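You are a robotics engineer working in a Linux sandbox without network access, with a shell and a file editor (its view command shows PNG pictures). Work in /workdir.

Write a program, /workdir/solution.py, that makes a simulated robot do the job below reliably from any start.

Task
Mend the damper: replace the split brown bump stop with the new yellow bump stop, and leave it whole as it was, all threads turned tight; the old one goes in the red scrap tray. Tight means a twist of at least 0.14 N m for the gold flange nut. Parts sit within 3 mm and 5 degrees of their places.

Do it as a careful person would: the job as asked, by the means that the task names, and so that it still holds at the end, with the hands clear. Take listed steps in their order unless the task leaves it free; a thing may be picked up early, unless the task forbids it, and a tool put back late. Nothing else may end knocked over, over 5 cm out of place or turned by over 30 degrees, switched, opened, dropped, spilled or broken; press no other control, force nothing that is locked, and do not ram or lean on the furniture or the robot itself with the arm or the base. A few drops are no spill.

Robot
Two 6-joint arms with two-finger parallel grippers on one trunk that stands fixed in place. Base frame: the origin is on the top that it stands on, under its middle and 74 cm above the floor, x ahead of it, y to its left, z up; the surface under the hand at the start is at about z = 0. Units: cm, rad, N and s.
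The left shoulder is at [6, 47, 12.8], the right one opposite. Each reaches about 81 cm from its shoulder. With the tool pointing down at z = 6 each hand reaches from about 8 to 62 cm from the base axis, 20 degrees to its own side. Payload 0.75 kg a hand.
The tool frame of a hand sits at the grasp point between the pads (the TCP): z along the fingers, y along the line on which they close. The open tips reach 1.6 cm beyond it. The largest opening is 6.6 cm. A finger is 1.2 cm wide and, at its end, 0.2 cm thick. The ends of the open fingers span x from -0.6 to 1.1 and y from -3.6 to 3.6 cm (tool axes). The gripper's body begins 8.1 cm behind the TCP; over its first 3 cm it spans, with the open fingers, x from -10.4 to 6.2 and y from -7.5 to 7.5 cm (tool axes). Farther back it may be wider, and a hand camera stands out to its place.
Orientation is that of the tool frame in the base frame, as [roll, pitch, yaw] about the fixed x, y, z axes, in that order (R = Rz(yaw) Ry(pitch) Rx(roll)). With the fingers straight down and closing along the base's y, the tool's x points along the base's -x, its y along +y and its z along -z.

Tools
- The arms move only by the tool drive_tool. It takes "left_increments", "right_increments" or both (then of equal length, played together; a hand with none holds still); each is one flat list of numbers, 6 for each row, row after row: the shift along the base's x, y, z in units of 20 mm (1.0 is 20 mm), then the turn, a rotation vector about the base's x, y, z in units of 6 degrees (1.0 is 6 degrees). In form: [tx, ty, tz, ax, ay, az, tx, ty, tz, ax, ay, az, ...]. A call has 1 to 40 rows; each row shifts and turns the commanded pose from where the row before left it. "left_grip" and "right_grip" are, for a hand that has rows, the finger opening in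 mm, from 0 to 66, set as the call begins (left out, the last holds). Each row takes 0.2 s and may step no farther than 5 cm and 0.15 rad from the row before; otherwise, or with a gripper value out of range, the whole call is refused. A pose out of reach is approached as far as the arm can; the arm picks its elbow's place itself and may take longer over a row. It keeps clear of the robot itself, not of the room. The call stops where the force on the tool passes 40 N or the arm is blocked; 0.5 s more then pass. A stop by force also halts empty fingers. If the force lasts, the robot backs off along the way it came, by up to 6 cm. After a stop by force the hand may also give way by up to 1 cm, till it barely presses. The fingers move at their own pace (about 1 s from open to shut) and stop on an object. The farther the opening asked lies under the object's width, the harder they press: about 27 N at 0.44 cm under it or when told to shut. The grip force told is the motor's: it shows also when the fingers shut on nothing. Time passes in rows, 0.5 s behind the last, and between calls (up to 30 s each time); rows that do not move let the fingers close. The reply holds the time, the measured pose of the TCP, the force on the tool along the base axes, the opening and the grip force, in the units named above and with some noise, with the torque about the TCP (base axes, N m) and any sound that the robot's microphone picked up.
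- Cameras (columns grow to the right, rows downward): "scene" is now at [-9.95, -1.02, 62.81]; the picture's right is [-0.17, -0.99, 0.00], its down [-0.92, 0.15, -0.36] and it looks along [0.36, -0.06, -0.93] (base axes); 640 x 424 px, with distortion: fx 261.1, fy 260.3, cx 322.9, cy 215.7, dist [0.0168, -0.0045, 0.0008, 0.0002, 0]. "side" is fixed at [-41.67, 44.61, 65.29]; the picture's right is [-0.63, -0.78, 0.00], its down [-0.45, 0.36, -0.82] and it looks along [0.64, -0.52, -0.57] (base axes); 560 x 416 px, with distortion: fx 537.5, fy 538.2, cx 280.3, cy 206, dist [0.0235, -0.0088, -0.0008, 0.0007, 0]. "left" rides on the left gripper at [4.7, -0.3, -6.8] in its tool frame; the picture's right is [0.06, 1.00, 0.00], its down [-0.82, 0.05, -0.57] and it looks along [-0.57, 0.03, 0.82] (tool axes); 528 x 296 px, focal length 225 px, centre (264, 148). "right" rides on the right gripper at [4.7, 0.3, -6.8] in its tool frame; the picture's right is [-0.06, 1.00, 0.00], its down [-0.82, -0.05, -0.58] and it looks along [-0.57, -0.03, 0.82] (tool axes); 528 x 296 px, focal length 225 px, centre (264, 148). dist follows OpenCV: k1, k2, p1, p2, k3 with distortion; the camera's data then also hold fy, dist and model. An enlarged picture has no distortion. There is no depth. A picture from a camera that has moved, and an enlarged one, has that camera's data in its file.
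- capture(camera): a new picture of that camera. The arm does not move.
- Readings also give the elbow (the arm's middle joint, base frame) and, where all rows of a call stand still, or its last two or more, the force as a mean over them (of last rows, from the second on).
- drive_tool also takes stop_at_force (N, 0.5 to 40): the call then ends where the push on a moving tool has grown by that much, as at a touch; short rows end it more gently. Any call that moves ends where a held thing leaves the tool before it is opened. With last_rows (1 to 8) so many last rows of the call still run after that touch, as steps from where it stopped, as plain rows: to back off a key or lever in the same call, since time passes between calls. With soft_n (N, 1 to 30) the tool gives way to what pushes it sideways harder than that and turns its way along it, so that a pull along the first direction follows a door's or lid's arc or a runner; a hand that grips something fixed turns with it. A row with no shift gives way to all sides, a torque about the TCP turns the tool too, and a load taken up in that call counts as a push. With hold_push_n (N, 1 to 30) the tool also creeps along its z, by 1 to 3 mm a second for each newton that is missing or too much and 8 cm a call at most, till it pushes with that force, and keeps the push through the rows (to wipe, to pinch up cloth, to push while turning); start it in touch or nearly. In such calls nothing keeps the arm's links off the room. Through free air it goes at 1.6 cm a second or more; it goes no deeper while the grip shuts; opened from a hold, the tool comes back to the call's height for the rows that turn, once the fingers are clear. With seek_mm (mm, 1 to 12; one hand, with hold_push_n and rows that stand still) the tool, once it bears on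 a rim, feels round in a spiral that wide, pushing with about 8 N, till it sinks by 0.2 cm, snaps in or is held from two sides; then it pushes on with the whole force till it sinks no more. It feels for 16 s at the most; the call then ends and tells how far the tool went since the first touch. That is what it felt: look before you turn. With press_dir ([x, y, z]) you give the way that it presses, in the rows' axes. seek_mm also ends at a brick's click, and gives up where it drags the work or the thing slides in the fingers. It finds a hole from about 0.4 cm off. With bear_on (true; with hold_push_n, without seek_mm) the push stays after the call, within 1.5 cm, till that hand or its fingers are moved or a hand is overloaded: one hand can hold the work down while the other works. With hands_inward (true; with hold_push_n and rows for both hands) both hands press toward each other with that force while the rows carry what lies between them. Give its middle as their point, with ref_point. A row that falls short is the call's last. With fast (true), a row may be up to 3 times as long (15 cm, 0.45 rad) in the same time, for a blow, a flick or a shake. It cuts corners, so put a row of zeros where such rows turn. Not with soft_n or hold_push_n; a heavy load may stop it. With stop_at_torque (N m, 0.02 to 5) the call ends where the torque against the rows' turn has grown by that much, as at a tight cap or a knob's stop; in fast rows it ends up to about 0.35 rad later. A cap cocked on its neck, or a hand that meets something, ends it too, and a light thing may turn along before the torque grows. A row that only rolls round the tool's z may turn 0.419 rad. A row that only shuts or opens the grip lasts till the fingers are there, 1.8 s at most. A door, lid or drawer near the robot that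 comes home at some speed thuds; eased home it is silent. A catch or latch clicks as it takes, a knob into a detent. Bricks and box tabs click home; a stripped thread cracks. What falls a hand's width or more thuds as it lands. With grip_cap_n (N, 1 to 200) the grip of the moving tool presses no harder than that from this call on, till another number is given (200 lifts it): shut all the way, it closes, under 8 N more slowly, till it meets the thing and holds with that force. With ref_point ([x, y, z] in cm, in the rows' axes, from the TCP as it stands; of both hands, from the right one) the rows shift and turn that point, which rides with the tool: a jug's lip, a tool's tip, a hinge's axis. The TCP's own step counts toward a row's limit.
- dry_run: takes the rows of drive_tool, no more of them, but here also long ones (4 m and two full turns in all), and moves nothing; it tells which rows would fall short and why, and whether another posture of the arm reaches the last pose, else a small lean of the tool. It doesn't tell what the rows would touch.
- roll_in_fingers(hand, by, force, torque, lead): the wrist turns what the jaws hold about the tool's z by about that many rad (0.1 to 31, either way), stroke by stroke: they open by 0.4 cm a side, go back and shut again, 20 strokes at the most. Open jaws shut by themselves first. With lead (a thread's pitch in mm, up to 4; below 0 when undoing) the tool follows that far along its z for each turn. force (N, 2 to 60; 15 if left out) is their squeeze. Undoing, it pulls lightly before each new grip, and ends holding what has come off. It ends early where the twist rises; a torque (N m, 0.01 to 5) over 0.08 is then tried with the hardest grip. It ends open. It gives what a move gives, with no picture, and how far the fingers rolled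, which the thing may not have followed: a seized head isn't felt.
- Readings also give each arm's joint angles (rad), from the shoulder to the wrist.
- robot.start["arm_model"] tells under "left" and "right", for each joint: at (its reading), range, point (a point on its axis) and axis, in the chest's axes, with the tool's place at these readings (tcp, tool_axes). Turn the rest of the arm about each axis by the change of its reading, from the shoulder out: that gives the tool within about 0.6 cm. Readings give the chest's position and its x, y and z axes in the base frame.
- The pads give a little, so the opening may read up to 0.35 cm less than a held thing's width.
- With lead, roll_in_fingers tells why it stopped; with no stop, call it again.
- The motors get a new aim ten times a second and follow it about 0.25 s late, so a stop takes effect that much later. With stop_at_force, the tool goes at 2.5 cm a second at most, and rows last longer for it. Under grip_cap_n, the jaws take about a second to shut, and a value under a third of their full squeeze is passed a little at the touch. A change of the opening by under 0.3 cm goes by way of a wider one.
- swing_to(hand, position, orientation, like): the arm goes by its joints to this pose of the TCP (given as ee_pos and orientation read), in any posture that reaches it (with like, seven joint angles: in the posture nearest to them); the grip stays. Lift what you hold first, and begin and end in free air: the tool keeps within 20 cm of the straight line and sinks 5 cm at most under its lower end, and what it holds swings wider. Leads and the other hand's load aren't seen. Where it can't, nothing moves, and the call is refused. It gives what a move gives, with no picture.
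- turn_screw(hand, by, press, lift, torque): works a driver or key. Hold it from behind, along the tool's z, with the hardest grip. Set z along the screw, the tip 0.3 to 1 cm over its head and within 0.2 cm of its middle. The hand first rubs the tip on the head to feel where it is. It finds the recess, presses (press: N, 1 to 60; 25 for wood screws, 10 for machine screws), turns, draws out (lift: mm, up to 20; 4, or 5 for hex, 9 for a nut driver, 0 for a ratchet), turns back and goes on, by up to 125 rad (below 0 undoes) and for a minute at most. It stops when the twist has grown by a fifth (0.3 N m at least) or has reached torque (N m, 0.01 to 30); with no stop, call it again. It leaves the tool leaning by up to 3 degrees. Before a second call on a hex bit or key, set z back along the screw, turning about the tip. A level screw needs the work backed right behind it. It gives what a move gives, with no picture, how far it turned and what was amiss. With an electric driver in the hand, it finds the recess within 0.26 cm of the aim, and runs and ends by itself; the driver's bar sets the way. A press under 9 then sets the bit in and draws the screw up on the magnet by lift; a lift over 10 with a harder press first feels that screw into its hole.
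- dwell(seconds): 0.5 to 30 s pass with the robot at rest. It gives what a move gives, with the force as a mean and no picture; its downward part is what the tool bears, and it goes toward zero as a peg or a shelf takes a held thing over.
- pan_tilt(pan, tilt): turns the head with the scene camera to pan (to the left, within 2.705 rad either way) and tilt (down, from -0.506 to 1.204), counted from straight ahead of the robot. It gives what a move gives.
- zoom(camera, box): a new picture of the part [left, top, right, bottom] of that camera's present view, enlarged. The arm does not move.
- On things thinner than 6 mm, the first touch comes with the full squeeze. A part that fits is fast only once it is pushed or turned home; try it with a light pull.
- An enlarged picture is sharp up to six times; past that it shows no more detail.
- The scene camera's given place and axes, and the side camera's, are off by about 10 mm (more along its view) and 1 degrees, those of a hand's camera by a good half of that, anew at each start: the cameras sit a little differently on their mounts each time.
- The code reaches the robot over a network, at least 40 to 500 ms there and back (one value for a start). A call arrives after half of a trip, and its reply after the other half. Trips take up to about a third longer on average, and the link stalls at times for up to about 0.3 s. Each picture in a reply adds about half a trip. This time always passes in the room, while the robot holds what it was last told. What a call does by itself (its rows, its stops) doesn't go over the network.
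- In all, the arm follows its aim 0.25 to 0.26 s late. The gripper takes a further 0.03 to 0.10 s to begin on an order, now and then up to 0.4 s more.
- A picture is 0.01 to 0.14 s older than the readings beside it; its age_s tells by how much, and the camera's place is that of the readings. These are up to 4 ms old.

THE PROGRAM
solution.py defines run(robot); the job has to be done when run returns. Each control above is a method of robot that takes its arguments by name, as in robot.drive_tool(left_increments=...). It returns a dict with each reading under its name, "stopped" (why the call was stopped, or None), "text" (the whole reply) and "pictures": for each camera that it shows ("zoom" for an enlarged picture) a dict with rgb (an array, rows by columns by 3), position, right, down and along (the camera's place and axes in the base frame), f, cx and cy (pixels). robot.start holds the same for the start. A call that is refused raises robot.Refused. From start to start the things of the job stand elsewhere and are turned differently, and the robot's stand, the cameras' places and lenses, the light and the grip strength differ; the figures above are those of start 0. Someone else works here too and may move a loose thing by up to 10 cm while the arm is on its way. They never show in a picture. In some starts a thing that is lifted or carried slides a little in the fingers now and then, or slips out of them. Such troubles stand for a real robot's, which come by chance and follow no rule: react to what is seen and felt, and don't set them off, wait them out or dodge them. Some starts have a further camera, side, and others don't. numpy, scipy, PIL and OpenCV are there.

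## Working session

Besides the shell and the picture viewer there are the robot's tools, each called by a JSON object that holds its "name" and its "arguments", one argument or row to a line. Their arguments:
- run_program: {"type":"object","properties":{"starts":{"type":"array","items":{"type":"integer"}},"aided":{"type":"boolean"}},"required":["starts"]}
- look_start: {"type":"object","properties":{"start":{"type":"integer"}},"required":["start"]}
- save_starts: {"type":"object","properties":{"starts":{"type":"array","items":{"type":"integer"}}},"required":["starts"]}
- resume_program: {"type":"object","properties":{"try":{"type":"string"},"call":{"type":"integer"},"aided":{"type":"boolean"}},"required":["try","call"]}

Start 0 reads:
time: 0.0
left_ee_pos: [25.91, 12.69, 29.89]
left_orientation: [3.129, -0.005, 3.138]
left_wrist_force: [0.1, -0.6, -0.1]
left_moment: [0.0, -0.03, 0.02]
left_opening: 6.61
left_gripper_force: 0.1
left_joint angles: [1.045, 0.178, 0.0, 1.101, 0.0, 1.874, 1.04]
left_elbow: [11.6, 37.31, 41.29]
right_ee_pos: [26.77, -10.81, 30.76]
right_orientation: [-3.129, -0.007, -3.136]
right_wrist_force: [0.7, 0.5, -0.6]
right_moment: [-0.03, -0.01, 0.0]
right_opening: 6.61
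right_gripper_force: 0.1
right_joint angles: [1.049, 0.278, 0.0, 0.927, 0.002, 1.95, 1.044]
right_elbow: [13.0, -34.9, 40.01]
chest position: [-0.01, -0.0, 12.8]
chest axes: [[1.0, 0.0, 0.0], [0.0, 1.0, 0.0], [0.0, 0.0, 1.0]]
head pan, tilt: [-0.168, 1.201]
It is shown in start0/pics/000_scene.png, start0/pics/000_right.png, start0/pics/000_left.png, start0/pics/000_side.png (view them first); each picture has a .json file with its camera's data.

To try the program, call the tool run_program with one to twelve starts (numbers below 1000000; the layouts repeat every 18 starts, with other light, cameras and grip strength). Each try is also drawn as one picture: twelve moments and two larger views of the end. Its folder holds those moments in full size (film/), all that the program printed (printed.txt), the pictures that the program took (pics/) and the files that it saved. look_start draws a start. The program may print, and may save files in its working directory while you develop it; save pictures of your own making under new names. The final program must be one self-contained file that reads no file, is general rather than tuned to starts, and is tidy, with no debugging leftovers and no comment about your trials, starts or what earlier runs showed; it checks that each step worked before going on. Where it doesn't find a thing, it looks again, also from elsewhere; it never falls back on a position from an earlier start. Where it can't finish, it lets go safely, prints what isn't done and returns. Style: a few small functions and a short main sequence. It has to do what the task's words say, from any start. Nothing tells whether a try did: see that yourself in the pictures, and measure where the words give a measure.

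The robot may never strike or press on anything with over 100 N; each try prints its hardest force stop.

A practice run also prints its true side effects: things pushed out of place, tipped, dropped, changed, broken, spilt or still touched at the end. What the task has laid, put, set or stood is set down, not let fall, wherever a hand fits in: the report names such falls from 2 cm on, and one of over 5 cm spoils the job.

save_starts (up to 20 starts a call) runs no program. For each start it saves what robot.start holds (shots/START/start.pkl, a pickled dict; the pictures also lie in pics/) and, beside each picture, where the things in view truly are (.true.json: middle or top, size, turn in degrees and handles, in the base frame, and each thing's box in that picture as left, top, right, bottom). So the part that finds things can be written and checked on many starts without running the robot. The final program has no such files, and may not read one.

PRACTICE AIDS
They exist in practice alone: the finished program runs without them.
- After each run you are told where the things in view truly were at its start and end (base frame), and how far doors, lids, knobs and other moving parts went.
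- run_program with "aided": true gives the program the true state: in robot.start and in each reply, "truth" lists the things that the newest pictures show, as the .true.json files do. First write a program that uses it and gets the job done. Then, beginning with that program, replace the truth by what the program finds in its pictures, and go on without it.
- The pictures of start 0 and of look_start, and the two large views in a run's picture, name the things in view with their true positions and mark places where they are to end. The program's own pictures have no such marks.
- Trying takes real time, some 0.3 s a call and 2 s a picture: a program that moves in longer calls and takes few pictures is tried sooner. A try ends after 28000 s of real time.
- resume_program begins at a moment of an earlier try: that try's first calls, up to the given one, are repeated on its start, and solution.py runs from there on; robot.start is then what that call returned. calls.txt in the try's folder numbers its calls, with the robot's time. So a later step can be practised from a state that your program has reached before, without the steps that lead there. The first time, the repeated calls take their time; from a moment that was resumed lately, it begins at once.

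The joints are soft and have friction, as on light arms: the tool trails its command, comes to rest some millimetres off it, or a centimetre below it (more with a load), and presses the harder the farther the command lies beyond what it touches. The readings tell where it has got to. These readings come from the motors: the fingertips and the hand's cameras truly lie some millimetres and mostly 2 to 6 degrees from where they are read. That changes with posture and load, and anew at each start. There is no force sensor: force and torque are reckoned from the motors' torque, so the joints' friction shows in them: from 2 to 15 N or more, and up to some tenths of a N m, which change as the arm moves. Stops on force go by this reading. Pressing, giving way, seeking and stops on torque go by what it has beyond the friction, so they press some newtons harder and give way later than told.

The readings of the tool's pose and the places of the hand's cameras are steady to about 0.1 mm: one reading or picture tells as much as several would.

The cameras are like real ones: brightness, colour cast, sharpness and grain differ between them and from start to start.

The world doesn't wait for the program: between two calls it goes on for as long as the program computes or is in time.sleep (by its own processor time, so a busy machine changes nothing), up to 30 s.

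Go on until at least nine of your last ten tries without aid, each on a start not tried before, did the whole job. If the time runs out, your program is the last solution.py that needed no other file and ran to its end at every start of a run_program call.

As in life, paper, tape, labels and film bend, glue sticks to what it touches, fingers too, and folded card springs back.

```bash
cd /workdir; ls -laR . | head -50; for f in start0/pics/*.json; do echo $f; cat $f; echo; done
```

```text
.:
total 16
drwxr-xr-x  4 agent agent 4096 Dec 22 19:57 .
drwxr-xr-x 22 root  root  4096 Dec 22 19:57 ..
drwxr-xr-x  2 agent agent 4096 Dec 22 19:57 pics
drwxr-xr-x  3 agent agent 4096 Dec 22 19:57 start0

./pics:
total 8
drwxr-xr-x 2 agent agent 4096 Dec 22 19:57 .
drwxr-xr-x 4 agent agent 4096 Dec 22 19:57 ..

./start0:
total 12
drwxr-xr-x 3 agent agent 4096 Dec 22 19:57 .
drwxr-xr-x 4 agent agent 4096 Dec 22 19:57 ..
drwxr-xr-x 2 agent agent 4096 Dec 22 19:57 pics

./start0/pics:
total 1116
drwxr-xr-x 2 agent agent   4096 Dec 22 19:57 .
drwxr-xr-x 3 agent agent   4096 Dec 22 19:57 ..
-rw-r--r-- 1 agent agent    194 Jan  1  1970 000_left.json
-rw-r--r-- 1 agent agent 205324 Jan  1  1970 000_left.png
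-rw-r--r-- 1 agent agent    196 Jan  1  1970 000_right.json
-rw-r--r-- 1 agent agent 193345 Jan  1  1970 000_right.png
-rw-r--r-- 1 agent agent    272 Jan  1  1970 000_scene.json
-rw-r--r-- 1 agent agent 372882 Jan  1  1970 000_scene.png
-rw-r--r-- 1 agent agent    273 Jan  1  1970 000_side.json
-rw-r--r-- 1 agent agent 333316 Jan  1  1970 000_side.png
start0/pics/000_left.json
{"position": [21.21, 12.34, 36.95], "right": [-0.0575, 0.9982, 0.013], "down": [0.8198, 0.0398, 0.5712], "along": [0.5697, 0.0435, -0.8207], "f": 225.0, "cx": 264.0, "cy": 148.0, "age_s": 0.021}
start0/pics/000_right.json
{"position": [22.1, -10.4, 37.64], "right": [0.0533, 0.9986, -0.0111], "down": [0.8206, -0.0374, 0.5702], "along": [0.5689, -0.0394, -0.8214], "f": 225.0, "cx": 264.0, "cy": 148.0, "age_s": 0.027}
start0/pics/000_scene.json
{"position": [-9.95, -1.02, 62.81], "right": [-0.166, -0.9861, 0.0], "down": [-0.9191, 0.1547, -0.3624], "along": [0.3573, -0.0601, -0.932], "f": 261.1, "cx": 322.9, "cy": 215.7, "fy": 260.3, "dist": [0.0168, -0.0045, 0.0008, 0.0002, 0], "model": "radial", "age_s": 0.032}
start0/pics/000_side.json
{"position": [-41.67, 44.61, 65.29], "right": [-0.6283, -0.778, 0.0], "down": [-0.4456, 0.3599, -0.8197], "along": [0.6377, -0.515, -0.5728], "f": 537.5, "cx": 280.3, "cy": 206.0, "fy": 538.2, "dist": [0.0235, -0.0088, -0.0008, 0.0007, 0], "model": "radial", "age_s": 0.11}
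```

View /workdir/start0/pics/000_scene.png

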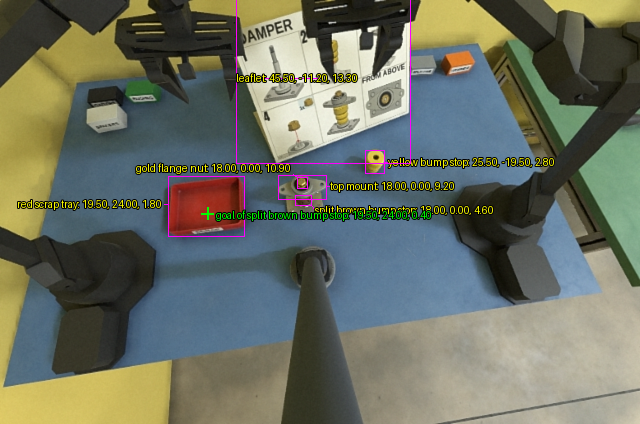

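View /workdir/start0/pics/000_right.png

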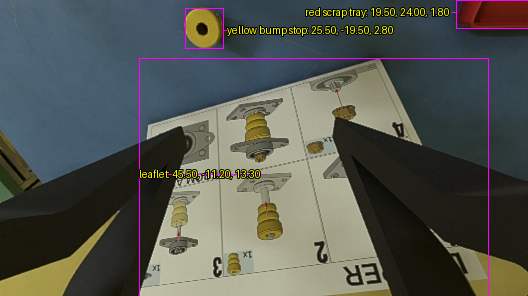

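View /workdir/start0/pics/000_left.png

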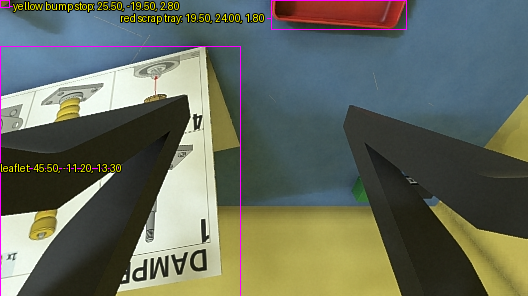

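View /workdir/start0/pics/000_side.png

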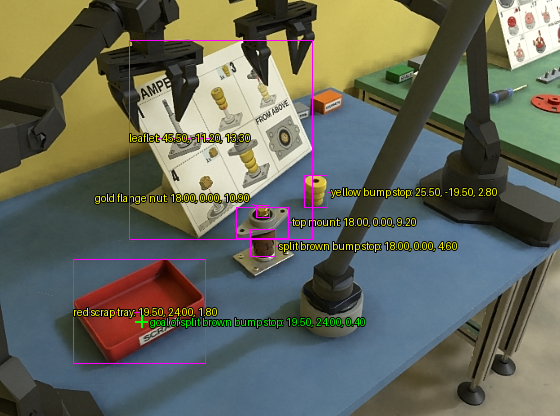

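{"name": "save_starts", "arguments": {
  "starts": [0,1,2,3,4,5,6,7,8,9,10,11,12,13,14,15,16,17]
}}

```text
shots/0: start.pkl, pics/000_scene.true.json, pics/000_right.true.json, pics/000_left.true.json, pics/000_side.true.json
shots/1: start.pkl, pics/000_scene.true.json, pics/000_right.true.json, pics/000_left.true.json, pics/000_side.true.json
shots/2: start.pkl, pics/000_scene.true.json, pics/000_right.true.json, pics/000_left.true.json, pics/000_side.true.json
shots/3: start.pkl, pics/000_scene.true.json, pics/000_right.true.json, pics/000_left.true.json, pics/000_side.true.json
shots/4: start.pkl, pics/000_scene.true.json, pics/000_right.true.json, pics/000_left.true.json, pics/000_side.true.json
shots/5: start.pkl, pics/000_scene.true.json, pics/000_right.true.json, pics/000_left.true.json, pics/000_side.true.json
shots/6: start.pkl, pics/000_scene.true.json, pics/000_right.true.json, pics/000_left.true.json, pics/000_side.true.json
shots/7: start.pkl, pics/000_scene.true.json, pics/000_right.true.json, pics/000_left.true.json, pics/000_side.true.json
shots/8: start.pkl, pics/000_scene.true.json, pics/000_right.true.json, pics/000_left.true.json, pics/000_side.true.json
shots/9: start.pkl, pics/000_scene.true.json, pics/000_right.true.json, pics/000_left.true.json, pics/000_side.true.json
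shots/10: start.pkl, pics/000_scene.true.json, pics/000_right.true.json, pics/000_left.true.json, pics/000_side.true.json
shots/11: start.pkl, pics/000_scene.true.json, pics/000_right.true.json, pics/000_left.true.json, pics/000_side.true.json
shots/12: start.pkl, pics/000_scene.true.json, pics/000_right.true.json, pics/000_left.true.json, pics/000_side.true.json
shots/13: start.pkl, pics/000_scene.true.json, pics/000_right.true.json, pics/000_left.true.json, pics/000_side.true.json
shots/14: start.pkl, pics/000_scene.true.json, pics/000_right.true.json, pics/000_left.true.json, pics/000_side.true.json
shots/15: start.pkl, pics/000_scene.true.json, pics/000_right.true.json, pics/000_left.true.json, pics/000_side.true.json
shots/16: start.pkl, pics/000_scene.true.json, pics/000_right.true.json, pics/000_left.true.json, pics/000_side.true.json
shots/17: start.pkl, pics/000_scene.true.json, pics/000_right.true.json, pics/000_left.true.json, pics/000_side.true.json
```

```bash
cd /workdir; ls -R shots | head -40; nproc; free -g; python3 -c "import cv2, scipy, numpy, sys; print(cv2.__version__, scipy.__version__, numpy.__version__, sys.version)"; pip list 2>/dev/null
```

```text
shots:
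0
1
10
11
12
13
14
15
16
17
2
3
4
5
6
7
8
9

shots/0:
pics
start.pkl

shots/0/pics:
000_left.json
000_left.png
000_left.true.json
000_right.json
000_right.png
000_right.true.json
000_scene.json
000_scene.png
000_scene.true.json
000_side.json
000_side.png
000_side.true.json

shots/1:
pics
2
               total        used        free      shared  buff/cache   available
Mem:               3           0           3           0           0           3
Swap:              0           0           0
4.12.0 1.16.1 2.3.5 3.13.15 (main, Aug  5 2026, 12:25:43) [GCC 15.3.0]
```

```bash
cd /workdir; cat shots/0/pics/000_scene.true.json; echo; python3 -c "
import pickle,pprint
d=pickle.load(open('shots/0/start.pkl','rb'))
for k,v in d.items():
    if k=='pictures':
        for c,p in v.items(): print(c,{a:(b if a!='rgb' else b.shape) for a,b in p.items()})
    else: print(k, repr(v))
"
python3 - <<'E'
import json,glob
for s in range(18):
    print('---',s)
    d=json.load(open(f'/workdir/shots/{s}/pics/000_scene.true.json'))
    print(d if s<0 else '')
    for t in (d if isinstance(d,list) else d.get('things',d)):
        print(t)
    if s>1: break
E
```

```text
{"time_s": 0.0, "things": [{"name": "yellow bump stop", "centre": [25.5, -19.5, 2.8], "size": [4.6, 4.6, 5.5], "yaw": -28.0, "tilt": 0, "foot_top_z": [0.0, 5.5], "box": [365, 150, 384, 173]}, {"name": "top mount", "centre": [18.0, 0.0, 9.2], "size": [11.2, 5.2, 2.4], "yaw": -90.0, "tilt": 0, "foot_top_z": [8.0, 10.4], "box": [278, 175, 326, 199]}, {"name": "gold flange nut", "centre": [18.0, 0.0, 10.9], "size": [2.2, 2.1, 1.1], "yaw": -90.0, "tilt": 0, "foot_top_z": [10.4, 11.5], "box": [297, 177, 307, 188]}, {"name": "split brown bump stop", "centre": [18.0, 0.0, 4.6], "size": [4.6, 4.6, 5.5], "yaw": -90.0, "tilt": 0, "foot_top_z":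 [1.8, 7.3], "box": [295, 195, 311, 205]}, {"name": "scrap", "top": [19.5, 24.0, 0.4], "size": [16.4, 12.4], "yaw": -90.0}, {"name": "leaflet", "centre": [45.5, -11.2, 13.3], "size": [42.0, 19.3, 26.5], "yaw": -74.0, "tilt": 0, "foot_top_z": [0.0, 26.5], "box": [236, -1, 410, 163]}, {"name": "red scrap tray", "centre": [19.5, 24.0, 1.8], "size": [17.0, 13.0, 3.5], "yaw": -90.0, "tilt": 0, "foot_top_z": [0.0, 3.5], "box": [168, 176, 244, 236]}]}
stopped None
text 'time: 0.0\nleft_ee_pos: [25.91, 12.69, 29.89]\nleft_orientation: [3.129, -0.005, 3.138]\nleft_wrist_force: [0.1, -0.6, -0.1]\nleft_moment: [0.0, -0.03, 0.02]\nleft_opening: 6.61\nleft_gripper_force: 0.1\nleft_joint angles: [1.045, 0.178, 0.0, 1.101, 0.0, 1.874, 1.04]\nleft_elbow: [11.6, 37.31, 41.29]\nright_ee_pos: [26.77, -10.81, 30.76]\nright_orientation: [-3.129, -0.007, -3.136]\nright_wrist_force: [0.7, 0.5, -0.6]\nright_moment: [-0.03, -0.01, 0.0]\nright_opening: 6.61\nright_gripper_force: 0.1\nright_joint angles: [1.049, 0.278, 0.0, 0.927, 0.002, 1.95, 1.044]\nright_elbow: [13.0, -34.9, 40.01]\nchest position: [-0.01, -0.0, 12.8]\nchest axes: [[1.0, 0.0, 0.0], [0.0, 1.0, 0.0], [0.0, 0.0, 1.0]]\nhead pan, tilt: [-0.168, 1.201]'
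time 0.0
left_ee_pos [25.91, 12.69, 29.89]
left_orientation [3.129, -0.005, 3.138]
left_wrist_force [0.1, -0.6, -0.1]
left_moment [0.0, -0.03, 0.02]
left_opening 6.61
left_gripper_force 0.1
left_joint angles [1.045, 0.178, 0.0, 1.101, 0.0, 1.874, 1.04]
left_elbow [11.6, 37.31, 41.29]
right_ee_pos [26.77, -10.81, 30.76]
right_orientation [-3.129, -0.007, -3.136]
right_wrist_force [0.7, 0.5, -0.6]
right_moment [-0.03, -0.01, 0.0]
right_opening 6.61
right_gripper_force 0.1
right_joint angles [1.049, 0.278, 0.0, 0.927, 0.002, 1.95, 1.044]
right_elbow [13.0, -34.9, 40.01]
chest position [-0.01, -0.0, 12.8]
chest axes [[1.0, 0.0, 0.0], [0.0, 1.0, 0.0], [0.0, 0.0, 1.0]]
head pan, tilt [-0.168, 1.201]
scene {'position': array([-9.95, -1.02, 62.81]), 'right': array([-0.166 , -0.9861,  0.    ]), 'down': array([-0.9191,  0.1547, -0.3624]), 'along': array([ 0.3573, -0.0601, -0.932 ]), 'f': 261.1, 'cx': 322.9, 'cy': 215.7, 'fy': 260.3, 'dist': array([ 0.0168, -0.0045,  0.0008,  0.0002,  0.    ]), 'model': 'radial', 'age_s': 0.032, 'rgb': (424, 640, 3)}
right {'position': array([ 22.1 , -10.4 ,  37.64]), 'right': array([ 0.0533,  0.9986, -0.0111]), 'down': array([ 0.8206, -0.0374,  0.5702]), 'along': array([ 0.5689, -0.0394, -0.8214]), 'f': 225.0, 'cx': 264.0, 'cy': 148.0, 'age_s': 0.027, 'rgb': (296, 528, 3)}
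left {'position': array([21.21, 12.34, 36.95]), 'right': array([-0.0575,  0.9982,  0.013 ]), 'down': array([0.8198, 0.0398, 0.5712]), 'along': array([ 0.5697,  0.0435, -0.8207]), 'f': 225.0, 'cx': 264.0, 'cy': 148.0, 'age_s': 0.021, 'rgb': (296, 528, 3)}
side {'position': array([-41.67,  44.61,  65.29]), 'right': array([-0.6283, -0.778 ,  0.    ]), 'down': array([-0.4456,  0.3599, -0.8197]), 'along': array([ 0.6377, -0.515 , -0.5728]), 'f': 537.5, 'cx': 280.3, 'cy': 206.0, 'fy': 538.2, 'dist': array([ 0.0235, -0.0088, -0.0008,  0.0007,  0.    ]), 'model': 'radial', 'age_s': 0.11, 'rgb': (416, 560, 3)}
arm_model {'left': {'at': [1.04493, 0.17872, 0.0, 1.10113, -0.00052, 1.87501, 1.04039], 'range': [[-3.05433, 3.05433], [-1.81514, 1.22173], [0.0, 0.0], [0.03491, 3.10669], [-3.05433, 3.05433], [-1.8326, 2.19911], [-3.05433, 3.05433]], 'point': [[6.0, 47.0, -4.8], [6.0, 47.0, 0.0], [6.0, 47.0, 0.0], [11.62, 37.32, 28.47], [21.24, 20.75, 34.2], [26.04, 12.46, 37.07], [25.98, 12.58, 26.6]], 'axis': [[0.0, 0.0, -1.0], [0.8649, 0.5019, 0.0], [0.0, 0.0, 0.0], [0.8649, 0.5019, 0.0], [-0.4808, 0.8286, -0.2867], [0.8649, 0.502, 0.0005], [0.0063, -0.0118, 0.9999]], 'slides': [False, False, False, False, False, False, False], 'tcp': [25.92, 12.7, 17.1], 'tool_axes': [[-1.0, 0.0036, 0.0056], [0.0036, 0.9999, 0.0118], [-0.0055, 0.0118, -0.9999]]}, 'right': {'at': [1.04964, 0.27821, 0.0, 0.92694, 0.00087, 1.95006, 1.04353], 'range': [[-3.05433, 3.05433], [-1.81514, 1.22173], [0.0, 0.0], [0.03491, 3.10669], [-3.05433, 3.05433], [-1.8326, 2.19911], [-3.05433, 3.05433]], 'point': [[6.0, -47.0, -4.8], [6.0, -47.0, 0.0], [6.0, -47.0, 0.0], [12.95, -34.89, 27.21], [22.25, -18.69, 34.37], [26.9, -10.59, 37.94], [26.82, -10.71, 27.47]], 'axis': [[0.0, 0.0, 1.0], [-0.8672, 0.4979, 0.0], [0.0, 0.0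, 0.0], [-0.8672, 0.4979, 0.0], [0.465, 0.8099, 0.3575], [-0.8674, 0.4976, 0.0009], [-0.0075, -0.0114, -0.9999]], 'slides': [False, False, False, False, False, False, False], 'tcp': [26.76, -10.82, 17.97], 'tool_axes': [[-1.0, -0.0056, 0.0068], [-0.0057, 0.9999, -0.0114], [-0.0068, -0.0114, -0.9999]]}}
--- 0

{'name': 'yellow bump stop', 'centre': [25.5, -19.5, 2.8], 'size': [4.6, 4.6, 5.5], 'yaw': -28.0, 'tilt': 0, 'foot_top_z': [0.0, 5.5], 'box': [365, 150, 384, 173]}
{'name': 'top mount', 'centre': [18.0, 0.0, 9.2], 'size': [11.2, 5.2, 2.4], 'yaw': -90.0, 'tilt': 0, 'foot_top_z': [8.0, 10.4], 'box': [278, 175, 326, 199]}
{'name': 'gold flange nut', 'centre': [18.0, 0.0, 10.9], 'size': [2.2, 2.1, 1.1], 'yaw': -90.0, 'tilt': 0, 'foot_top_z': [10.4, 11.5], 'box': [297, 177, 307, 188]}
{'name': 'split brown bump stop', 'centre': [18.0, 0.0, 4.6], 'size': [4.6, 4.6, 5.5], 'yaw': -90.0, 'tilt': 0, 'foot_top_z': [1.8, 7.3], 'box': [295, 195, 311, 205]}
{'name': 'scrap', 'top': [19.5, 24.0, 0.4], 'size': [16.4, 12.4], 'yaw': -90.0}
{'name': 'leaflet', 'centre': [45.5, -11.2, 13.3], 'size': [42.0, 19.3, 26.5], 'yaw': -74.0, 'tilt': 0, 'foot_top_z': [0.0, 26.5], 'box': [236, -1, 410, 163]}
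{'name': 'red scrap tray', 'centre': [19.5, 24.0, 1.8], 'size': [17.0, 13.0, 3.5], 'yaw': -90.0, 'tilt': 0, 'foot_top_z': [0.0, 3.5], 'box': [168, 176, 244, 236]}
--- 1

{'name': 'yellow bump stop', 'centre': [16.5, -20.5, 2.8], 'size': [4.6, 4.6, 5.5], 'yaw': -179.0, 'tilt': 0, 'foot_top_z': [0.0, 5.5], 'box': [424, 207, 453, 234]}
{'name': 'top mount', 'centre': [18.0, -10.0, 9.2], 'size': [11.2, 5.2, 2.4], 'yaw': -90.0, 'tilt': 0, 'foot_top_z': [8.0, 10.4], 'box': [364, 181, 423, 210]}
{'name': 'gold flange nut', 'centre': [18.0, -10.0, 10.9], 'size': [2.2, 2.1, 1.1], 'yaw': -90.0, 'tilt': 0, 'foot_top_z': [10.4, 11.5], 'box': [390, 186, 401, 198]}
{'name': 'split brown bump stop', 'centre': [18.0, -10.0, 4.6], 'size': [4.6, 4.6, 5.5], 'yaw': -90.0, 'tilt': 0, 'foot_top_z': [1.8, 7.3], 'box': [378, 204, 399, 217]}
{'name': 'scrap', 'top': [19.5, 14.0, 0.4], 'size': [16.4, 12.4], 'yaw': -90.0}
{'name': 'carton of spacers', 'centre': [50.5, 42.0, 2.1], 'size': [7.8, 5.0, 4.2], 'yaw': -83.0, 'tilt': 0, 'foot_top_z': [0.0, 4.2], 'box': [168, 53, 210, 82]}
{'name': 'leaflet', 'centre': [38.6, -1.2, 13.3], 'size': [42.0, 19.3, 26.5], 'yaw': -89.0, 'tilt': 0, 'foot_top_z': [0.0, 26.5], 'box': [250, -1, 500, 175]}
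{'name': 'carton of gaiters', 'centre': [59.0, 44.0, 1.5], 'size': [7.8, 5.0, 3.0], 'yaw': -87.0, 'tilt': 0, 'foot_top_z': [0.0, 3.0], 'box': [173, 31, 211, 57]}
{'name': 'carton of bushes', 'centre': [59.5, 33.0, 1.8], 'size': [7.8, 5.0, 3.6], 'yaw': -92.0, 'tilt': 0, 'foot_top_z': [0.0, 3.6], 'box': [214, 32, 252, 61]}
--- 2

{'name': 'yellow bump stop', 'centre': [27.3, -6.1, 2.8], 'size': [4.6, 4.6, 5.5], 'yaw': 126.0, 'tilt': 0, 'foot_top_z': [0.0, 5.5], 'box': [309, 188, 326, 209]}
{'name': 'top mount', 'centre': [18.0, -10.0, 9.2], 'size': [11.2, 5.2, 2.4], 'yaw': -90.0, 'tilt': 0, 'foot_top_z': [8.0, 10.4], 'box': [317, 204, 361, 226]}
{'name': 'gold flange nut', 'centre': [18.0, -10.0, 10.9], 'size': [2.2, 2.1, 1.1], 'yaw': -90.0, 'tilt': 0, 'foot_top_z': [10.4, 11.5], 'box': [335, 207, 344, 217]}
{'name': 'split brown bump stop', 'centre': [18.0, -10.0, 4.6], 'size': [4.6, 4.6, 5.5], 'yaw': -90.0, 'tilt': 0, 'foot_top_z': [1.8, 7.3], 'box': [331, 223, 347, 233]}
{'name': 'scrap', 'top': [19.5, 14.0, 0.4], 'size': [16.4, 12.4], 'yaw': -90.0}
{'name': 'leaflet', 'centre': [50.0, -8.7, 13.3], 'size': [42.0, 19.3, 26.5], 'yaw': -88.0, 'tilt': 0, 'foot_top_z': [0.0, 26.5], 'box': [225, 46, 383, 180]}
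{'name': 'red scrap tray', 'centre': [19.5, 14.0, 1.8], 'size': [17.0, 13.0, 3.5], 'yaw': -90.0, 'tilt': 0, 'foot_top_z': [0.0, 3.5], 'box': [215, 210, 284, 268]}
{'name': 'carton of bushes', 'centre': [59.5, 33.0, 1.8], 'size': [7.8, 5.0, 3.6], 'yaw': -92.0, 'tilt': 0, 'foot_top_z': [0.0, 3.6], 'box': [170, 130, 201, 151]}
{'name': 'carton of spacers', 'centre': [50.5, 42.0, 2.1], 'size': [7.8, 5.0, 4.2], 'yaw': -83.0, 'tilt': 0, 'foot_top_z': [0.0, 4.2], 'box': [137, 152, 171, 178]}
```

```bash
cd /workdir; python3 - <<'E'
import json,glob,pickle
import numpy as np, cv2
for s in range(18):
    th={}
    for f in glob.glob(f'/workdir/shots/{s}/pics/*.true.json'):
        for t in json.load(open(f))['things']: th[t['name']]=t
    d=pickle.load(open(f'shots/{s}/start.pkl','rb'))
    print('---',s, list(d['pictures']), d['left_ee_pos'], d['right_ee_pos'], d['head pan, tilt'], d['pictures']['scene']['position'], d['pictures']['scene']['f'], d['arm_model']['left']['point'][1], d['chest position'])
    for n,t in th.items():
        if 'carton' in n: continue
        print('   ',n,t.get('centre',t.get('top')),t['size'],t['yaw'],t.get('foot_top_z'))
    print('   ',[(n,t['centre']) for n,t in th.items() if 'carton' in n])
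ims=[cv2.imread(f'shots/{s}/pics/000_scene.png') for s in range(18)]
print([i.shape for i in ims])
for k in range(2):
    rows=[np.hstack([cv2.resize(i,(640,424)) for i in ims[k*9+r*3:k*9+r*3+3]]) for r in range(3)]
    cv2.imwrite(f'pics/sheet{k}.png',np.vstack(rows))
E
```

```text
--- 0 ['scene', 'right', 'left', 'side'] [25.91, 12.69, 29.89] [26.77, -10.81, 30.76] [-0.168, 1.201] [-9.95 -1.02 62.81] 261.1 [6.0, 47.0, 0.0] [-0.01, -0.0, 12.8]
    yellow bump stop [25.5, -19.5, 2.8] [4.6, 4.6, 5.5] -28.0 [0.0, 5.5]
    top mount [18.0, 0.0, 9.2] [11.2, 5.2, 2.4] -90.0 [8.0, 10.4]
    gold flange nut [18.0, 0.0, 10.9] [2.2, 2.1, 1.1] -90.0 [10.4, 11.5]
    split brown bump stop [18.0, 0.0, 4.6] [4.6, 4.6, 5.5] -90.0 [1.8, 7.3]
    scrap [19.5, 24.0, 0.4] [16.4, 12.4] -90.0 None
    leaflet [45.5, -11.2, 13.3] [42.0, 19.3, 26.5] -74.0 [0.0, 26.5]
    red scrap tray [19.5, 24.0, 1.8] [17.0, 13.0, 3.5] -90.0 [0.0, 3.5]
    []
--- 1 ['scene', 'right', 'left', 'side'] [30.04, 47.06, 31.04] [31.6, -27.37, 31.48] [0.157, 1.196] [-9.89  0.97 62.84] 300.2 [6.0, 47.0, 0.0] [-0.03, -0.01, 12.79]
    yellow bump stop [16.5, -20.5, 2.8] [4.6, 4.6, 5.5] -179.0 [0.0, 5.5]
    top mount [18.0, -10.0, 9.2] [11.2, 5.2, 2.4] -90.0 [8.0, 10.4]
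    gold flange nut [18.0, -10.0, 10.9] [2.2, 2.1, 1.1] -90.0 [10.4, 11.5]
    split brown bump stop [18.0, -10.0, 4.6] [4.6, 4.6, 5.5] -90.0 [1.8, 7.3]
    scrap [19.5, 14.0, 0.4] [16.4, 12.4] -90.0 None
    leaflet [38.6, -1.2, 13.3] [42.0, 19.3, 26.5] -89.0 [0.0, 26.5]
    [('carton of spacers', [50.5, 42.0, 2.1]), ('carton of gaiters', [59.0, 44.0, 1.5]), ('carton of bushes', [59.5, 33.0, 1.8])]
--- 2 ['scene', 'right', 'left', 'side'] [33.75, 10.16, 26.66] [31.42, -16.11, 26.84] [-0.206, 1.08] [-8.99 -1.46 63.61] 249.8 [6.0, 47.0, 0.0] [0.0, -0.02, 12.8]
    yellow bump stop [27.3, -6.1, 2.8] [4.6, 4.6, 5.5] 126.0 [0.0, 5.5]
    top mount [18.0, -10.0, 9.2] [11.2, 5.2, 2.4] -90.0 [8.0, 10.4]
    gold flange nut [18.0, -10.0, 10.9] [2.2, 2.1, 1.1] -90.0 [10.4, 11.5]
    split brown bump stop [18.0, -10.0, 4.6] [4.6, 4.6, 5.5] -90.0 [1.8, 7.3]
    scrap [19.5, 14.0, 0.4] [16.4, 12.4] -90.0 None
    leaflet [50.0, -8.7, 13.3] [42.0, 19.3, 26.5] -88.0 [0.0, 26.5]
    red scrap tray [19.5, 14.0, 1.8] [17.0, 13.0, 3.5] -90.0 [0.0, 3.5]
    [('carton of bushes', [59.5, 33.0, 1.8]), ('carton of spacers', [50.5, 42.0, 2.1])]
--- 3 ['scene', 'right', 'left', 'side'] [27.96, 7.13, 26.7] [27.46, -22.34, 31.95] [-0.098, 1.155] [-9.51 -0.63 63.09] 266.9 [6.0, 47.0, 0.0] [0.01, 0.01, 12.8]
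    yellow bump stop [3.7, -24.2, 2.8] [4.6, 4.6, 5.5] -179.0 [0.0, 5.5]
    top mount [23.0, -5.0, 9.2] [11.2, 5.2, 2.4] -90.0 [8.0, 10.4]
    gold flange nut [23.0, -5.0, 10.9] [2.2, 2.1, 1.1] -90.0 [10.4, 11.5]
    split brown bump stop [23.0, -5.0, 4.6] [4.6, 4.6, 5.5] -90.0 [1.8, 7.3]
    scrap [24.5, 19.0, 0.4] [16.4, 12.4] -90.0 None
    red scrap tray [24.5, 19.0, 1.8] [17.0, 13.0, 3.5] -90.0 [0.0, 3.5]
    leaflet [55.7, -0.2, 13.3] [42.0, 19.3, 26.5] -83.0 [0.0, 26.5]
    []
--- 4 ['scene', 'right', 'left', 'side'] [30.07, 47.01, 32.55] [29.41, -29.82, 34.22] [-0.422, 1.201] [-10.4   -2.51  62.81] 251.7 [6.0, 47.0, 0.0] [-0.01, 0.0, 12.81]
    yellow bump stop [0.1, -13.2, 2.8] [4.6, 4.6, 5.5] -63.0 [0.0, 5.5]
    top mount [18.0, -10.0, 9.2] [11.2, 5.2, 2.4] -90.0 [8.0, 10.4]
    gold flange nut [18.0, -10.0, 10.9] [2.2, 2.1, 1.1] -90.0 [10.4, 11.5]
    split brown bump stop [18.0, -10.0, 4.6] [4.6, 4.6, 5.5] -90.0 [1.8, 7.3]
    scrap [19.5, 14.0, 0.4] [16.4, 12.4] -90.0 None
    leaflet [52.2, -6.8, 13.3] [42.0, 19.3, 26.5] -91.0 [0.0, 26.5]
    [('carton of spacers', [50.5, 42.0, 2.1]), ('carton of gaiters', [59.0, 44.0, 1.5]), ('carton of bushes', [59.5, 33.0, 1.8])]
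--- 5 ['scene', 'right', 'left', 'side'] [25.56, 13.41, 30.65] [28.08, -6.73, 26.71] [0.265, 1.192] [-10.01   1.63  62.86] 325.7 [6.0, 47.0, 0.0] [-0.0, 0.0, 12.79]
    yellow bump stop [23.3, 4.6, 2.8] [4.6, 4.6, 5.5] -135.0 [0.0, 5.5]
    top mount [23.0, -5.0, 9.2] [11.2, 5.2, 2.4] -90.0 [8.0, 10.4]
    gold flange nut [23.0, -5.0, 10.9] [2.2, 2.1, 1.1] -90.0 [10.4, 11.5]
    split brown bump stop [23.0, -5.0, 4.6] [4.6, 4.6, 5.5] -90.0 [1.8, 7.3]
    scrap [24.5, 19.0, 0.4] [16.4, 12.4] -90.0 None
    red scrap tray [24.5, 19.0, 1.8] [17.0, 13.0, 3.5] -90.0 [0.0, 3.5]
    leaflet [54.3, 5.7, 13.3] [42.0, 19.3, 26.5] -73.0 [0.0, 26.5]
    []
--- 6 ['scene', 'right', 'left', 'side'] [28.23, 5.88, 26.73] [31.45, -27.56, 31.55] [-0.143, 1.007] [-8.34 -1.1  64.16] 254.5 [6.0, 47.0, 0.0] [-0.01, -0.0, 12.8]
    yellow bump stop [26.8, -18.0, 2.8] [4.6, 4.6, 5.5] -48.0 [0.0, 5.5]
    top mount [23.0, -10.0, 9.2] [11.2, 5.2, 2.4] -90.0 [8.0, 10.4]
    gold flange nut [23.0, -10.0, 10.9] [2.2, 2.1, 1.1] -90.0 [10.4, 11.5]
    split brown bump stop [23.0, -10.0, 4.6] [4.6, 4.6, 5.5] -90.0 [1.8, 7.3]
    scrap [24.5, 14.0, 0.4] [16.4, 12.4] -90.0 None
    red scrap tray [24.5, 14.0, 1.8] [17.0, 13.0, 3.5] -90.0 [0.0, 3.5]
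    leaflet [49.1, -1.8, 13.3] [42.0, 19.3, 26.5] -100.0 [0.0, 26.5]
    []
--- 7 ['scene', 'right', 'left', 'side'] [25.98, 12.67, 29.71] [31.56, -15.8, 26.76] [-0.26, 1.201] [-9.76 -1.64 62.02] 257.5 [6.0, 47.0, 0.0] [-0.02, 0.01, 12.79]
    yellow bump stop [8.3, -9.6, 2.8] [4.6, 4.6, 5.5] 75.0 [0.0, 5.5]
    top mount [18.0, -5.0, 9.2] [11.2, 5.2, 2.4] -90.0 [8.0, 10.4]
    gold flange nut [18.0, -5.0, 10.9] [2.2, 2.1, 1.1] -90.0 [10.4, 11.5]
    split brown bump stop [18.0, -5.0, 4.6] [4.6, 4.6, 5.5] -90.0 [1.8, 7.3]
    scrap [19.5, 19.0, 0.4] [16.4, 12.4] -90.0 None
    leaflet [46.2, 7.5, 13.3] [42.0, 19.3, 26.5] -90.0 [0.0, 26.5]
    red scrap tray [19.5, 19.0, 1.8] [17.0, 13.0, 3.5] -90.0 [0.0, 3.5]
    []
--- 8 ['scene', 'right', 'left', 'side'] [33.34, 11.54, 26.71] [30.63, -17.47, 26.77] [-0.105, 1.115] [-9.16 -0.72 63.37] 318.3 [6.0, 47.0, 0.0] [0.01, 0.0, 12.79]
    yellow bump stop [26.0, -14.4, 2.8] [4.6, 4.6, 5.5] 147.0 [0.0, 5.5]
    top mount [23.0, -5.0, 9.2] [11.2, 5.2, 2.4] -90.0 [8.0, 10.4]
    gold flange nut [23.0, -5.0, 10.9] [2.2, 2.1, 1.1] -90.0 [10.4, 11.5]
    split brown bump stop [23.0, -5.0, 4.6] [4.6, 4.6, 5.5] -90.0 [1.8, 7.3]
    scrap [24.5, 19.0, 0.4] [16.4, 12.4] -90.0 None
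    leaflet [44.7, -2.7, 13.3] [42.0, 19.3, 26.5] -93.0 [0.0, 26.5]
    red scrap tray [24.5, 19.0, 1.8] [17.0, 13.0, 3.5] -90.0 [0.0, 3.5]
    []
--- 9 ['scene', 'right', 'left', 'side'] [28.33, 5.5, 26.69] [33.29, -25.13, 26.87] [0.026, 1.155] [-9.47  0.17 63.09] 252.7 [6.0, 47.0, 0.0] [0.01, -0.0, 12.78]
    yellow bump stop [23.4, -17.3, 2.8] [4.6, 4.6, 5.5] 62.0 [0.0, 5.5]
    top mount [18.0, -10.0, 9.2] [11.2, 5.2, 2.4] -90.0 [8.0, 10.4]
    gold flange nut [18.0, -10.0, 10.9] [2.2, 2.1, 1.1] -90.0 [10.4, 11.5]
    split brown bump stop [18.0, -10.0, 4.6] [4.6, 4.6, 5.5] -90.0 [1.8, 7.3]
    scrap [19.5, 14.0, 0.4] [16.4, 12.4] -90.0 None
    leaflet [47.0, -5.9, 13.3] [42.0, 19.3, 26.5] -98.0 [0.0, 26.5]
    red scrap tray [19.5, 14.0, 1.8] [17.0, 13.0, 3.5] -90.0 [0.0, 3.5]
    [('carton of split pins', [59.0, -52.0, 1.5])]
--- 10 ['scene', 'right', 'left', 'side'] [28.21, 5.84, 26.69] [33.38, -25.1, 26.84] [0.239, 1.201] [-10.03   1.45  62.81] 314.1 [6.0, 47.0, 0.0] [-0.01, -0.0, 12.8]
    yellow bump stop [10.4, -15.0, 2.8] [4.6, 4.6, 5.5] 145.0 [0.0, 5.5]
    top mount [23.0, -10.0, 9.2] [11.2, 5.2, 2.4] -90.0 [8.0, 10.4]
    gold flange nut [23.0, -10.0, 10.9] [2.2, 2.1, 1.1] -90.0 [10.4, 11.5]
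    split brown bump stop [23.0, -10.0, 4.6] [4.6, 4.6, 5.5] -90.0 [1.8, 7.3]
    scrap [24.5, 14.0, 0.4] [16.4, 12.4] -90.0 None
    red scrap tray [24.5, 14.0, 1.8] [17.0, 13.0, 3.5] -90.0 [0.0, 3.5]
    leaflet [48.4, 0.3, 13.3] [42.0, 19.3, 26.5] -92.0 [0.0, 26.5]
    []
--- 11 ['scene', 'right', 'left', 'side'] [30.44, 17.92, 26.75] [28.33, -5.4, 26.68] [-0.054, 1.026] [-8.43 -0.42 64.  ] 298.0 [6.0, 47.0, 0.0] [0.01, 0.0, 12.79]
    yellow bump stop [30.7, -11.2, 2.8] [4.6, 4.6, 5.5] 124.0 [0.0, 5.5]
    top mount [23.0, 0.0, 9.2] [11.2, 5.2, 2.4] -90.0 [8.0, 10.4]
    gold flange nut [23.0, 0.0, 10.9] [2.2, 2.1, 1.1] -90.0 [10.4, 11.5]
    split brown bump stop [23.0, 0.0, 4.6] [4.6, 4.6, 5.5] -90.0 [1.8, 7.3]
    scrap [24.5, 24.0, 0.4] [16.4, 12.4] -90.0 None
    red scrap tray [24.5, 24.0, 1.8] [17.0, 13.0, 3.5] -90.0 [0.0, 3.5]
    leaflet [50.3, -4.1, 13.3] [42.0, 19.3, 26.5] -93.0 [0.0, 26.5]
    []
--- 12 ['scene', 'right', 'left', 'side'] [28.33, 5.31, 26.69] [28.83, -20.43, 30.57] [-0.049, 0.998] [-8.21 -0.38 64.22] 287.0 [6.0, 47.0, 0.0] [0.01, 0.01, 12.8]
    yellow bump stop [7.2, -14.2, 2.8] [4.6, 4.6, 5.5] 28.0 [0.0, 5.5]
    top mount [23.0, -10.0, 9.2] [11.2, 5.2, 2.4] -90.0 [8.0, 10.4]
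    gold flange nut [23.0, -10.0, 10.9] [2.2, 2.1, 1.1] -90.0 [10.4, 11.5]
    split brown bump stop [23.0, -10.0, 4.6] [4.6, 4.6, 5.5] -90.0 [1.8, 7.3]
    scrap [24.5, 14.0, 0.4] [16.4, 12.4] -90.0 None
    red scrap tray [24.5, 14.0, 1.8] [17.0, 13.0, 3.5] -90.0 [0.0, 3.5]
    leaflet [46.3, -10.7, 13.3] [42.0, 19.3, 26.5] -98.0 [0.0, 26.5]
    []
--- 13 ['scene', 'right', 'left', 'side'] [39.68, 46.95, 29.53] [31.0, -33.11, 30.05] [0.07, 1.201] [-9.88  0.43 62.81] 284.9 [6.0, 47.0, 0.0] [0.0, 0.01, 12.8]
    yellow bump stop [21.1, -24.4, 2.8] [4.6, 4.6, 5.5] 105.0 [0.0, 5.5]
    top mount [18.0, -10.0, 9.2] [11.2, 5.2, 2.4] -90.0 [8.0, 10.4]
    gold flange nut [18.0, -10.0, 10.9] [2.2, 2.1, 1.1] -90.0 [10.4, 11.5]
    split brown bump stop [18.0, -10.0, 4.6] [4.6, 4.6, 5.5] -90.0 [1.8, 7.3]
    scrap [19.5, 14.0, 0.4] [16.4, 12.4] -90.0 None
    leaflet [40.7, -5.1, 13.3] [42.0, 19.3, 26.5] -93.0 [0.0, 26.5]
    [('carton of spacers', [50.5, 42.0, 2.1]), ('carton of gaiters', [59.0, 44.0, 1.5]), ('carton of bushes', [59.5, 33.0, 1.8]), ('carton of split pins', [59.0, -52.0, 1.5])]
--- 14 ['scene', 'right', 'left', 'side'] [28.1, 6.55, 26.73] [31.57, -15.86, 26.82] [-0.035, 1.206] [-9.91 -0.22 62.77] 314.9 [6.0, 47.0, 0.0] [-0.01, 0.02, 12.8]
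    yellow bump stop [14.4, -17.4, 2.8] [4.6, 4.6, 5.5] 143.0 [0.0, 5.5]
    top mount [13.0, -5.0, 9.2] [11.2, 5.2, 2.4] -90.0 [8.0, 10.4]
    gold flange nut [13.0, -5.0, 10.9] [2.2, 2.1, 1.1] -90.0 [10.4, 11.5]
    split brown bump stop [13.0, -5.0, 4.6] [4.6, 4.6, 5.5] -90.0 [1.8, 7.3]
    scrap [14.5, 19.0, 0.4] [16.4, 12.4] -90.0 None
    leaflet [42.9, 8.1, 13.3] [42.0, 19.3, 26.5] -88.0 [0.0, 26.5]
    red scrap tray [14.5, 19.0, 1.8] [17.0, 13.0, 3.5] -90.0 [0.0, 3.5]
    []
--- 15 ['scene', 'right', 'left', 'side'] [32.88, 12.85, 26.75] [32.7, -13.19, 26.7] [0.398, 1.201] [-10.34   2.38  62.81] 254.8 [6.0, 47.0, 0.0] [-0.0, 0.01, 12.79]
    yellow bump stop [14.0, -19.7, 2.8] [4.6, 4.6, 5.5] 118.0 [0.0, 5.5]
    top mount [18.0, 0.0, 9.2] [11.2, 5.2, 2.4] -90.0 [8.0, 10.4]
    gold flange nut [18.0, 0.0, 10.9] [2.2, 2.1, 1.1] -90.0 [10.4, 11.5]
    split brown bump stop [18.0, 0.0, 4.6] [4.6, 4.6, 5.5] -90.0 [1.8, 7.3]
    scrap [19.5, 24.0, 0.4] [16.4, 12.4] -90.0 None
    leaflet [50.7, 8.4, 13.3] [42.0, 19.3, 26.5] -100.0 [0.0, 26.5]
    red scrap tray [19.5, 24.0, 1.8] [17.0, 13.0, 3.5] -90.0 [0.0, 3.5]
    []
--- 16 ['scene', 'right', 'left', 'side'] [33.94, 9.45, 26.7] [30.86, -17.11, 26.83] [-0.183, 1.098] [-9.1  -1.28 63.49] 300.4 [6.0, 47.0, 0.0] [-0.01, 0.0, 12.81]
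    yellow bump stop [9.0, -21.0, 2.8] [4.6, 4.6, 5.5] -157.0 [0.0, 5.5]
    top mount [23.0, -5.0, 9.2] [11.2, 5.2, 2.4] -90.0 [8.0, 10.4]
    gold flange nut [23.0, -5.0, 10.9] [2.2, 2.1, 1.1] -90.0 [10.4, 11.5]
    split brown bump stop [23.0, -5.0, 4.6] [4.6, 4.6, 5.5] -90.0 [1.8, 7.3]
    scrap [24.5, 19.0, 0.4] [16.4, 12.4] -90.0 None
    leaflet [53.3, -14.6, 13.3] [42.0, 19.3, 26.5] -103.0 [0.0, 26.5]
    red scrap tray [24.5, 19.0, 1.8] [17.0, 13.0, 3.5] -90.0 [0.0, 3.5]
    []
--- 17 ['scene', 'right', 'left', 'side'] [28.64, 3.62, 26.64] [33.89, -24.42, 26.81] [-0.007, 1.124] [-9.200e+00 -5.000e-02  6.331e+01] 257.7 [6.0, 47.0, 0.0] [0.01, -0.0, 12.78]
    yellow bump stop [21.6, -18.7, 2.8] [4.6, 4.6, 5.5] 91.0 [0.0, 5.5]
    top mount [18.0, -10.0, 9.2] [11.2, 5.2, 2.4] -90.0 [8.0, 10.4]
    gold flange nut [18.0, -10.0, 10.9] [2.2, 2.1, 1.1] -90.0 [10.4, 11.5]
    split brown bump stop [18.0, -10.0, 4.6] [4.6, 4.6, 5.5] -90.0 [1.8, 7.3]
    scrap [19.5, 14.0, 0.4] [16.4, 12.4] -90.0 None
    leaflet [45.4, -19.3, 13.3] [42.0, 19.3, 26.5] -105.0 [0.0, 26.5]
    red scrap tray [19.5, 14.0, 1.8] [17.0, 13.0, 3.5] -90.0 [0.0, 3.5]
    []
[(424, 640, 3), (424, 640, 3), (424, 640, 3), (424, 640, 3), (424, 640, 3), (424, 640, 3), (424, 640, 3), (424, 640, 3), (424, 640, 3), (424, 640, 3), (424, 640, 3), (424, 640, 3), (424, 640, 3), (424, 640, 3), (424, 640, 3), (424, 640, 3), (424, 640, 3), (424, 640, 3)]
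```

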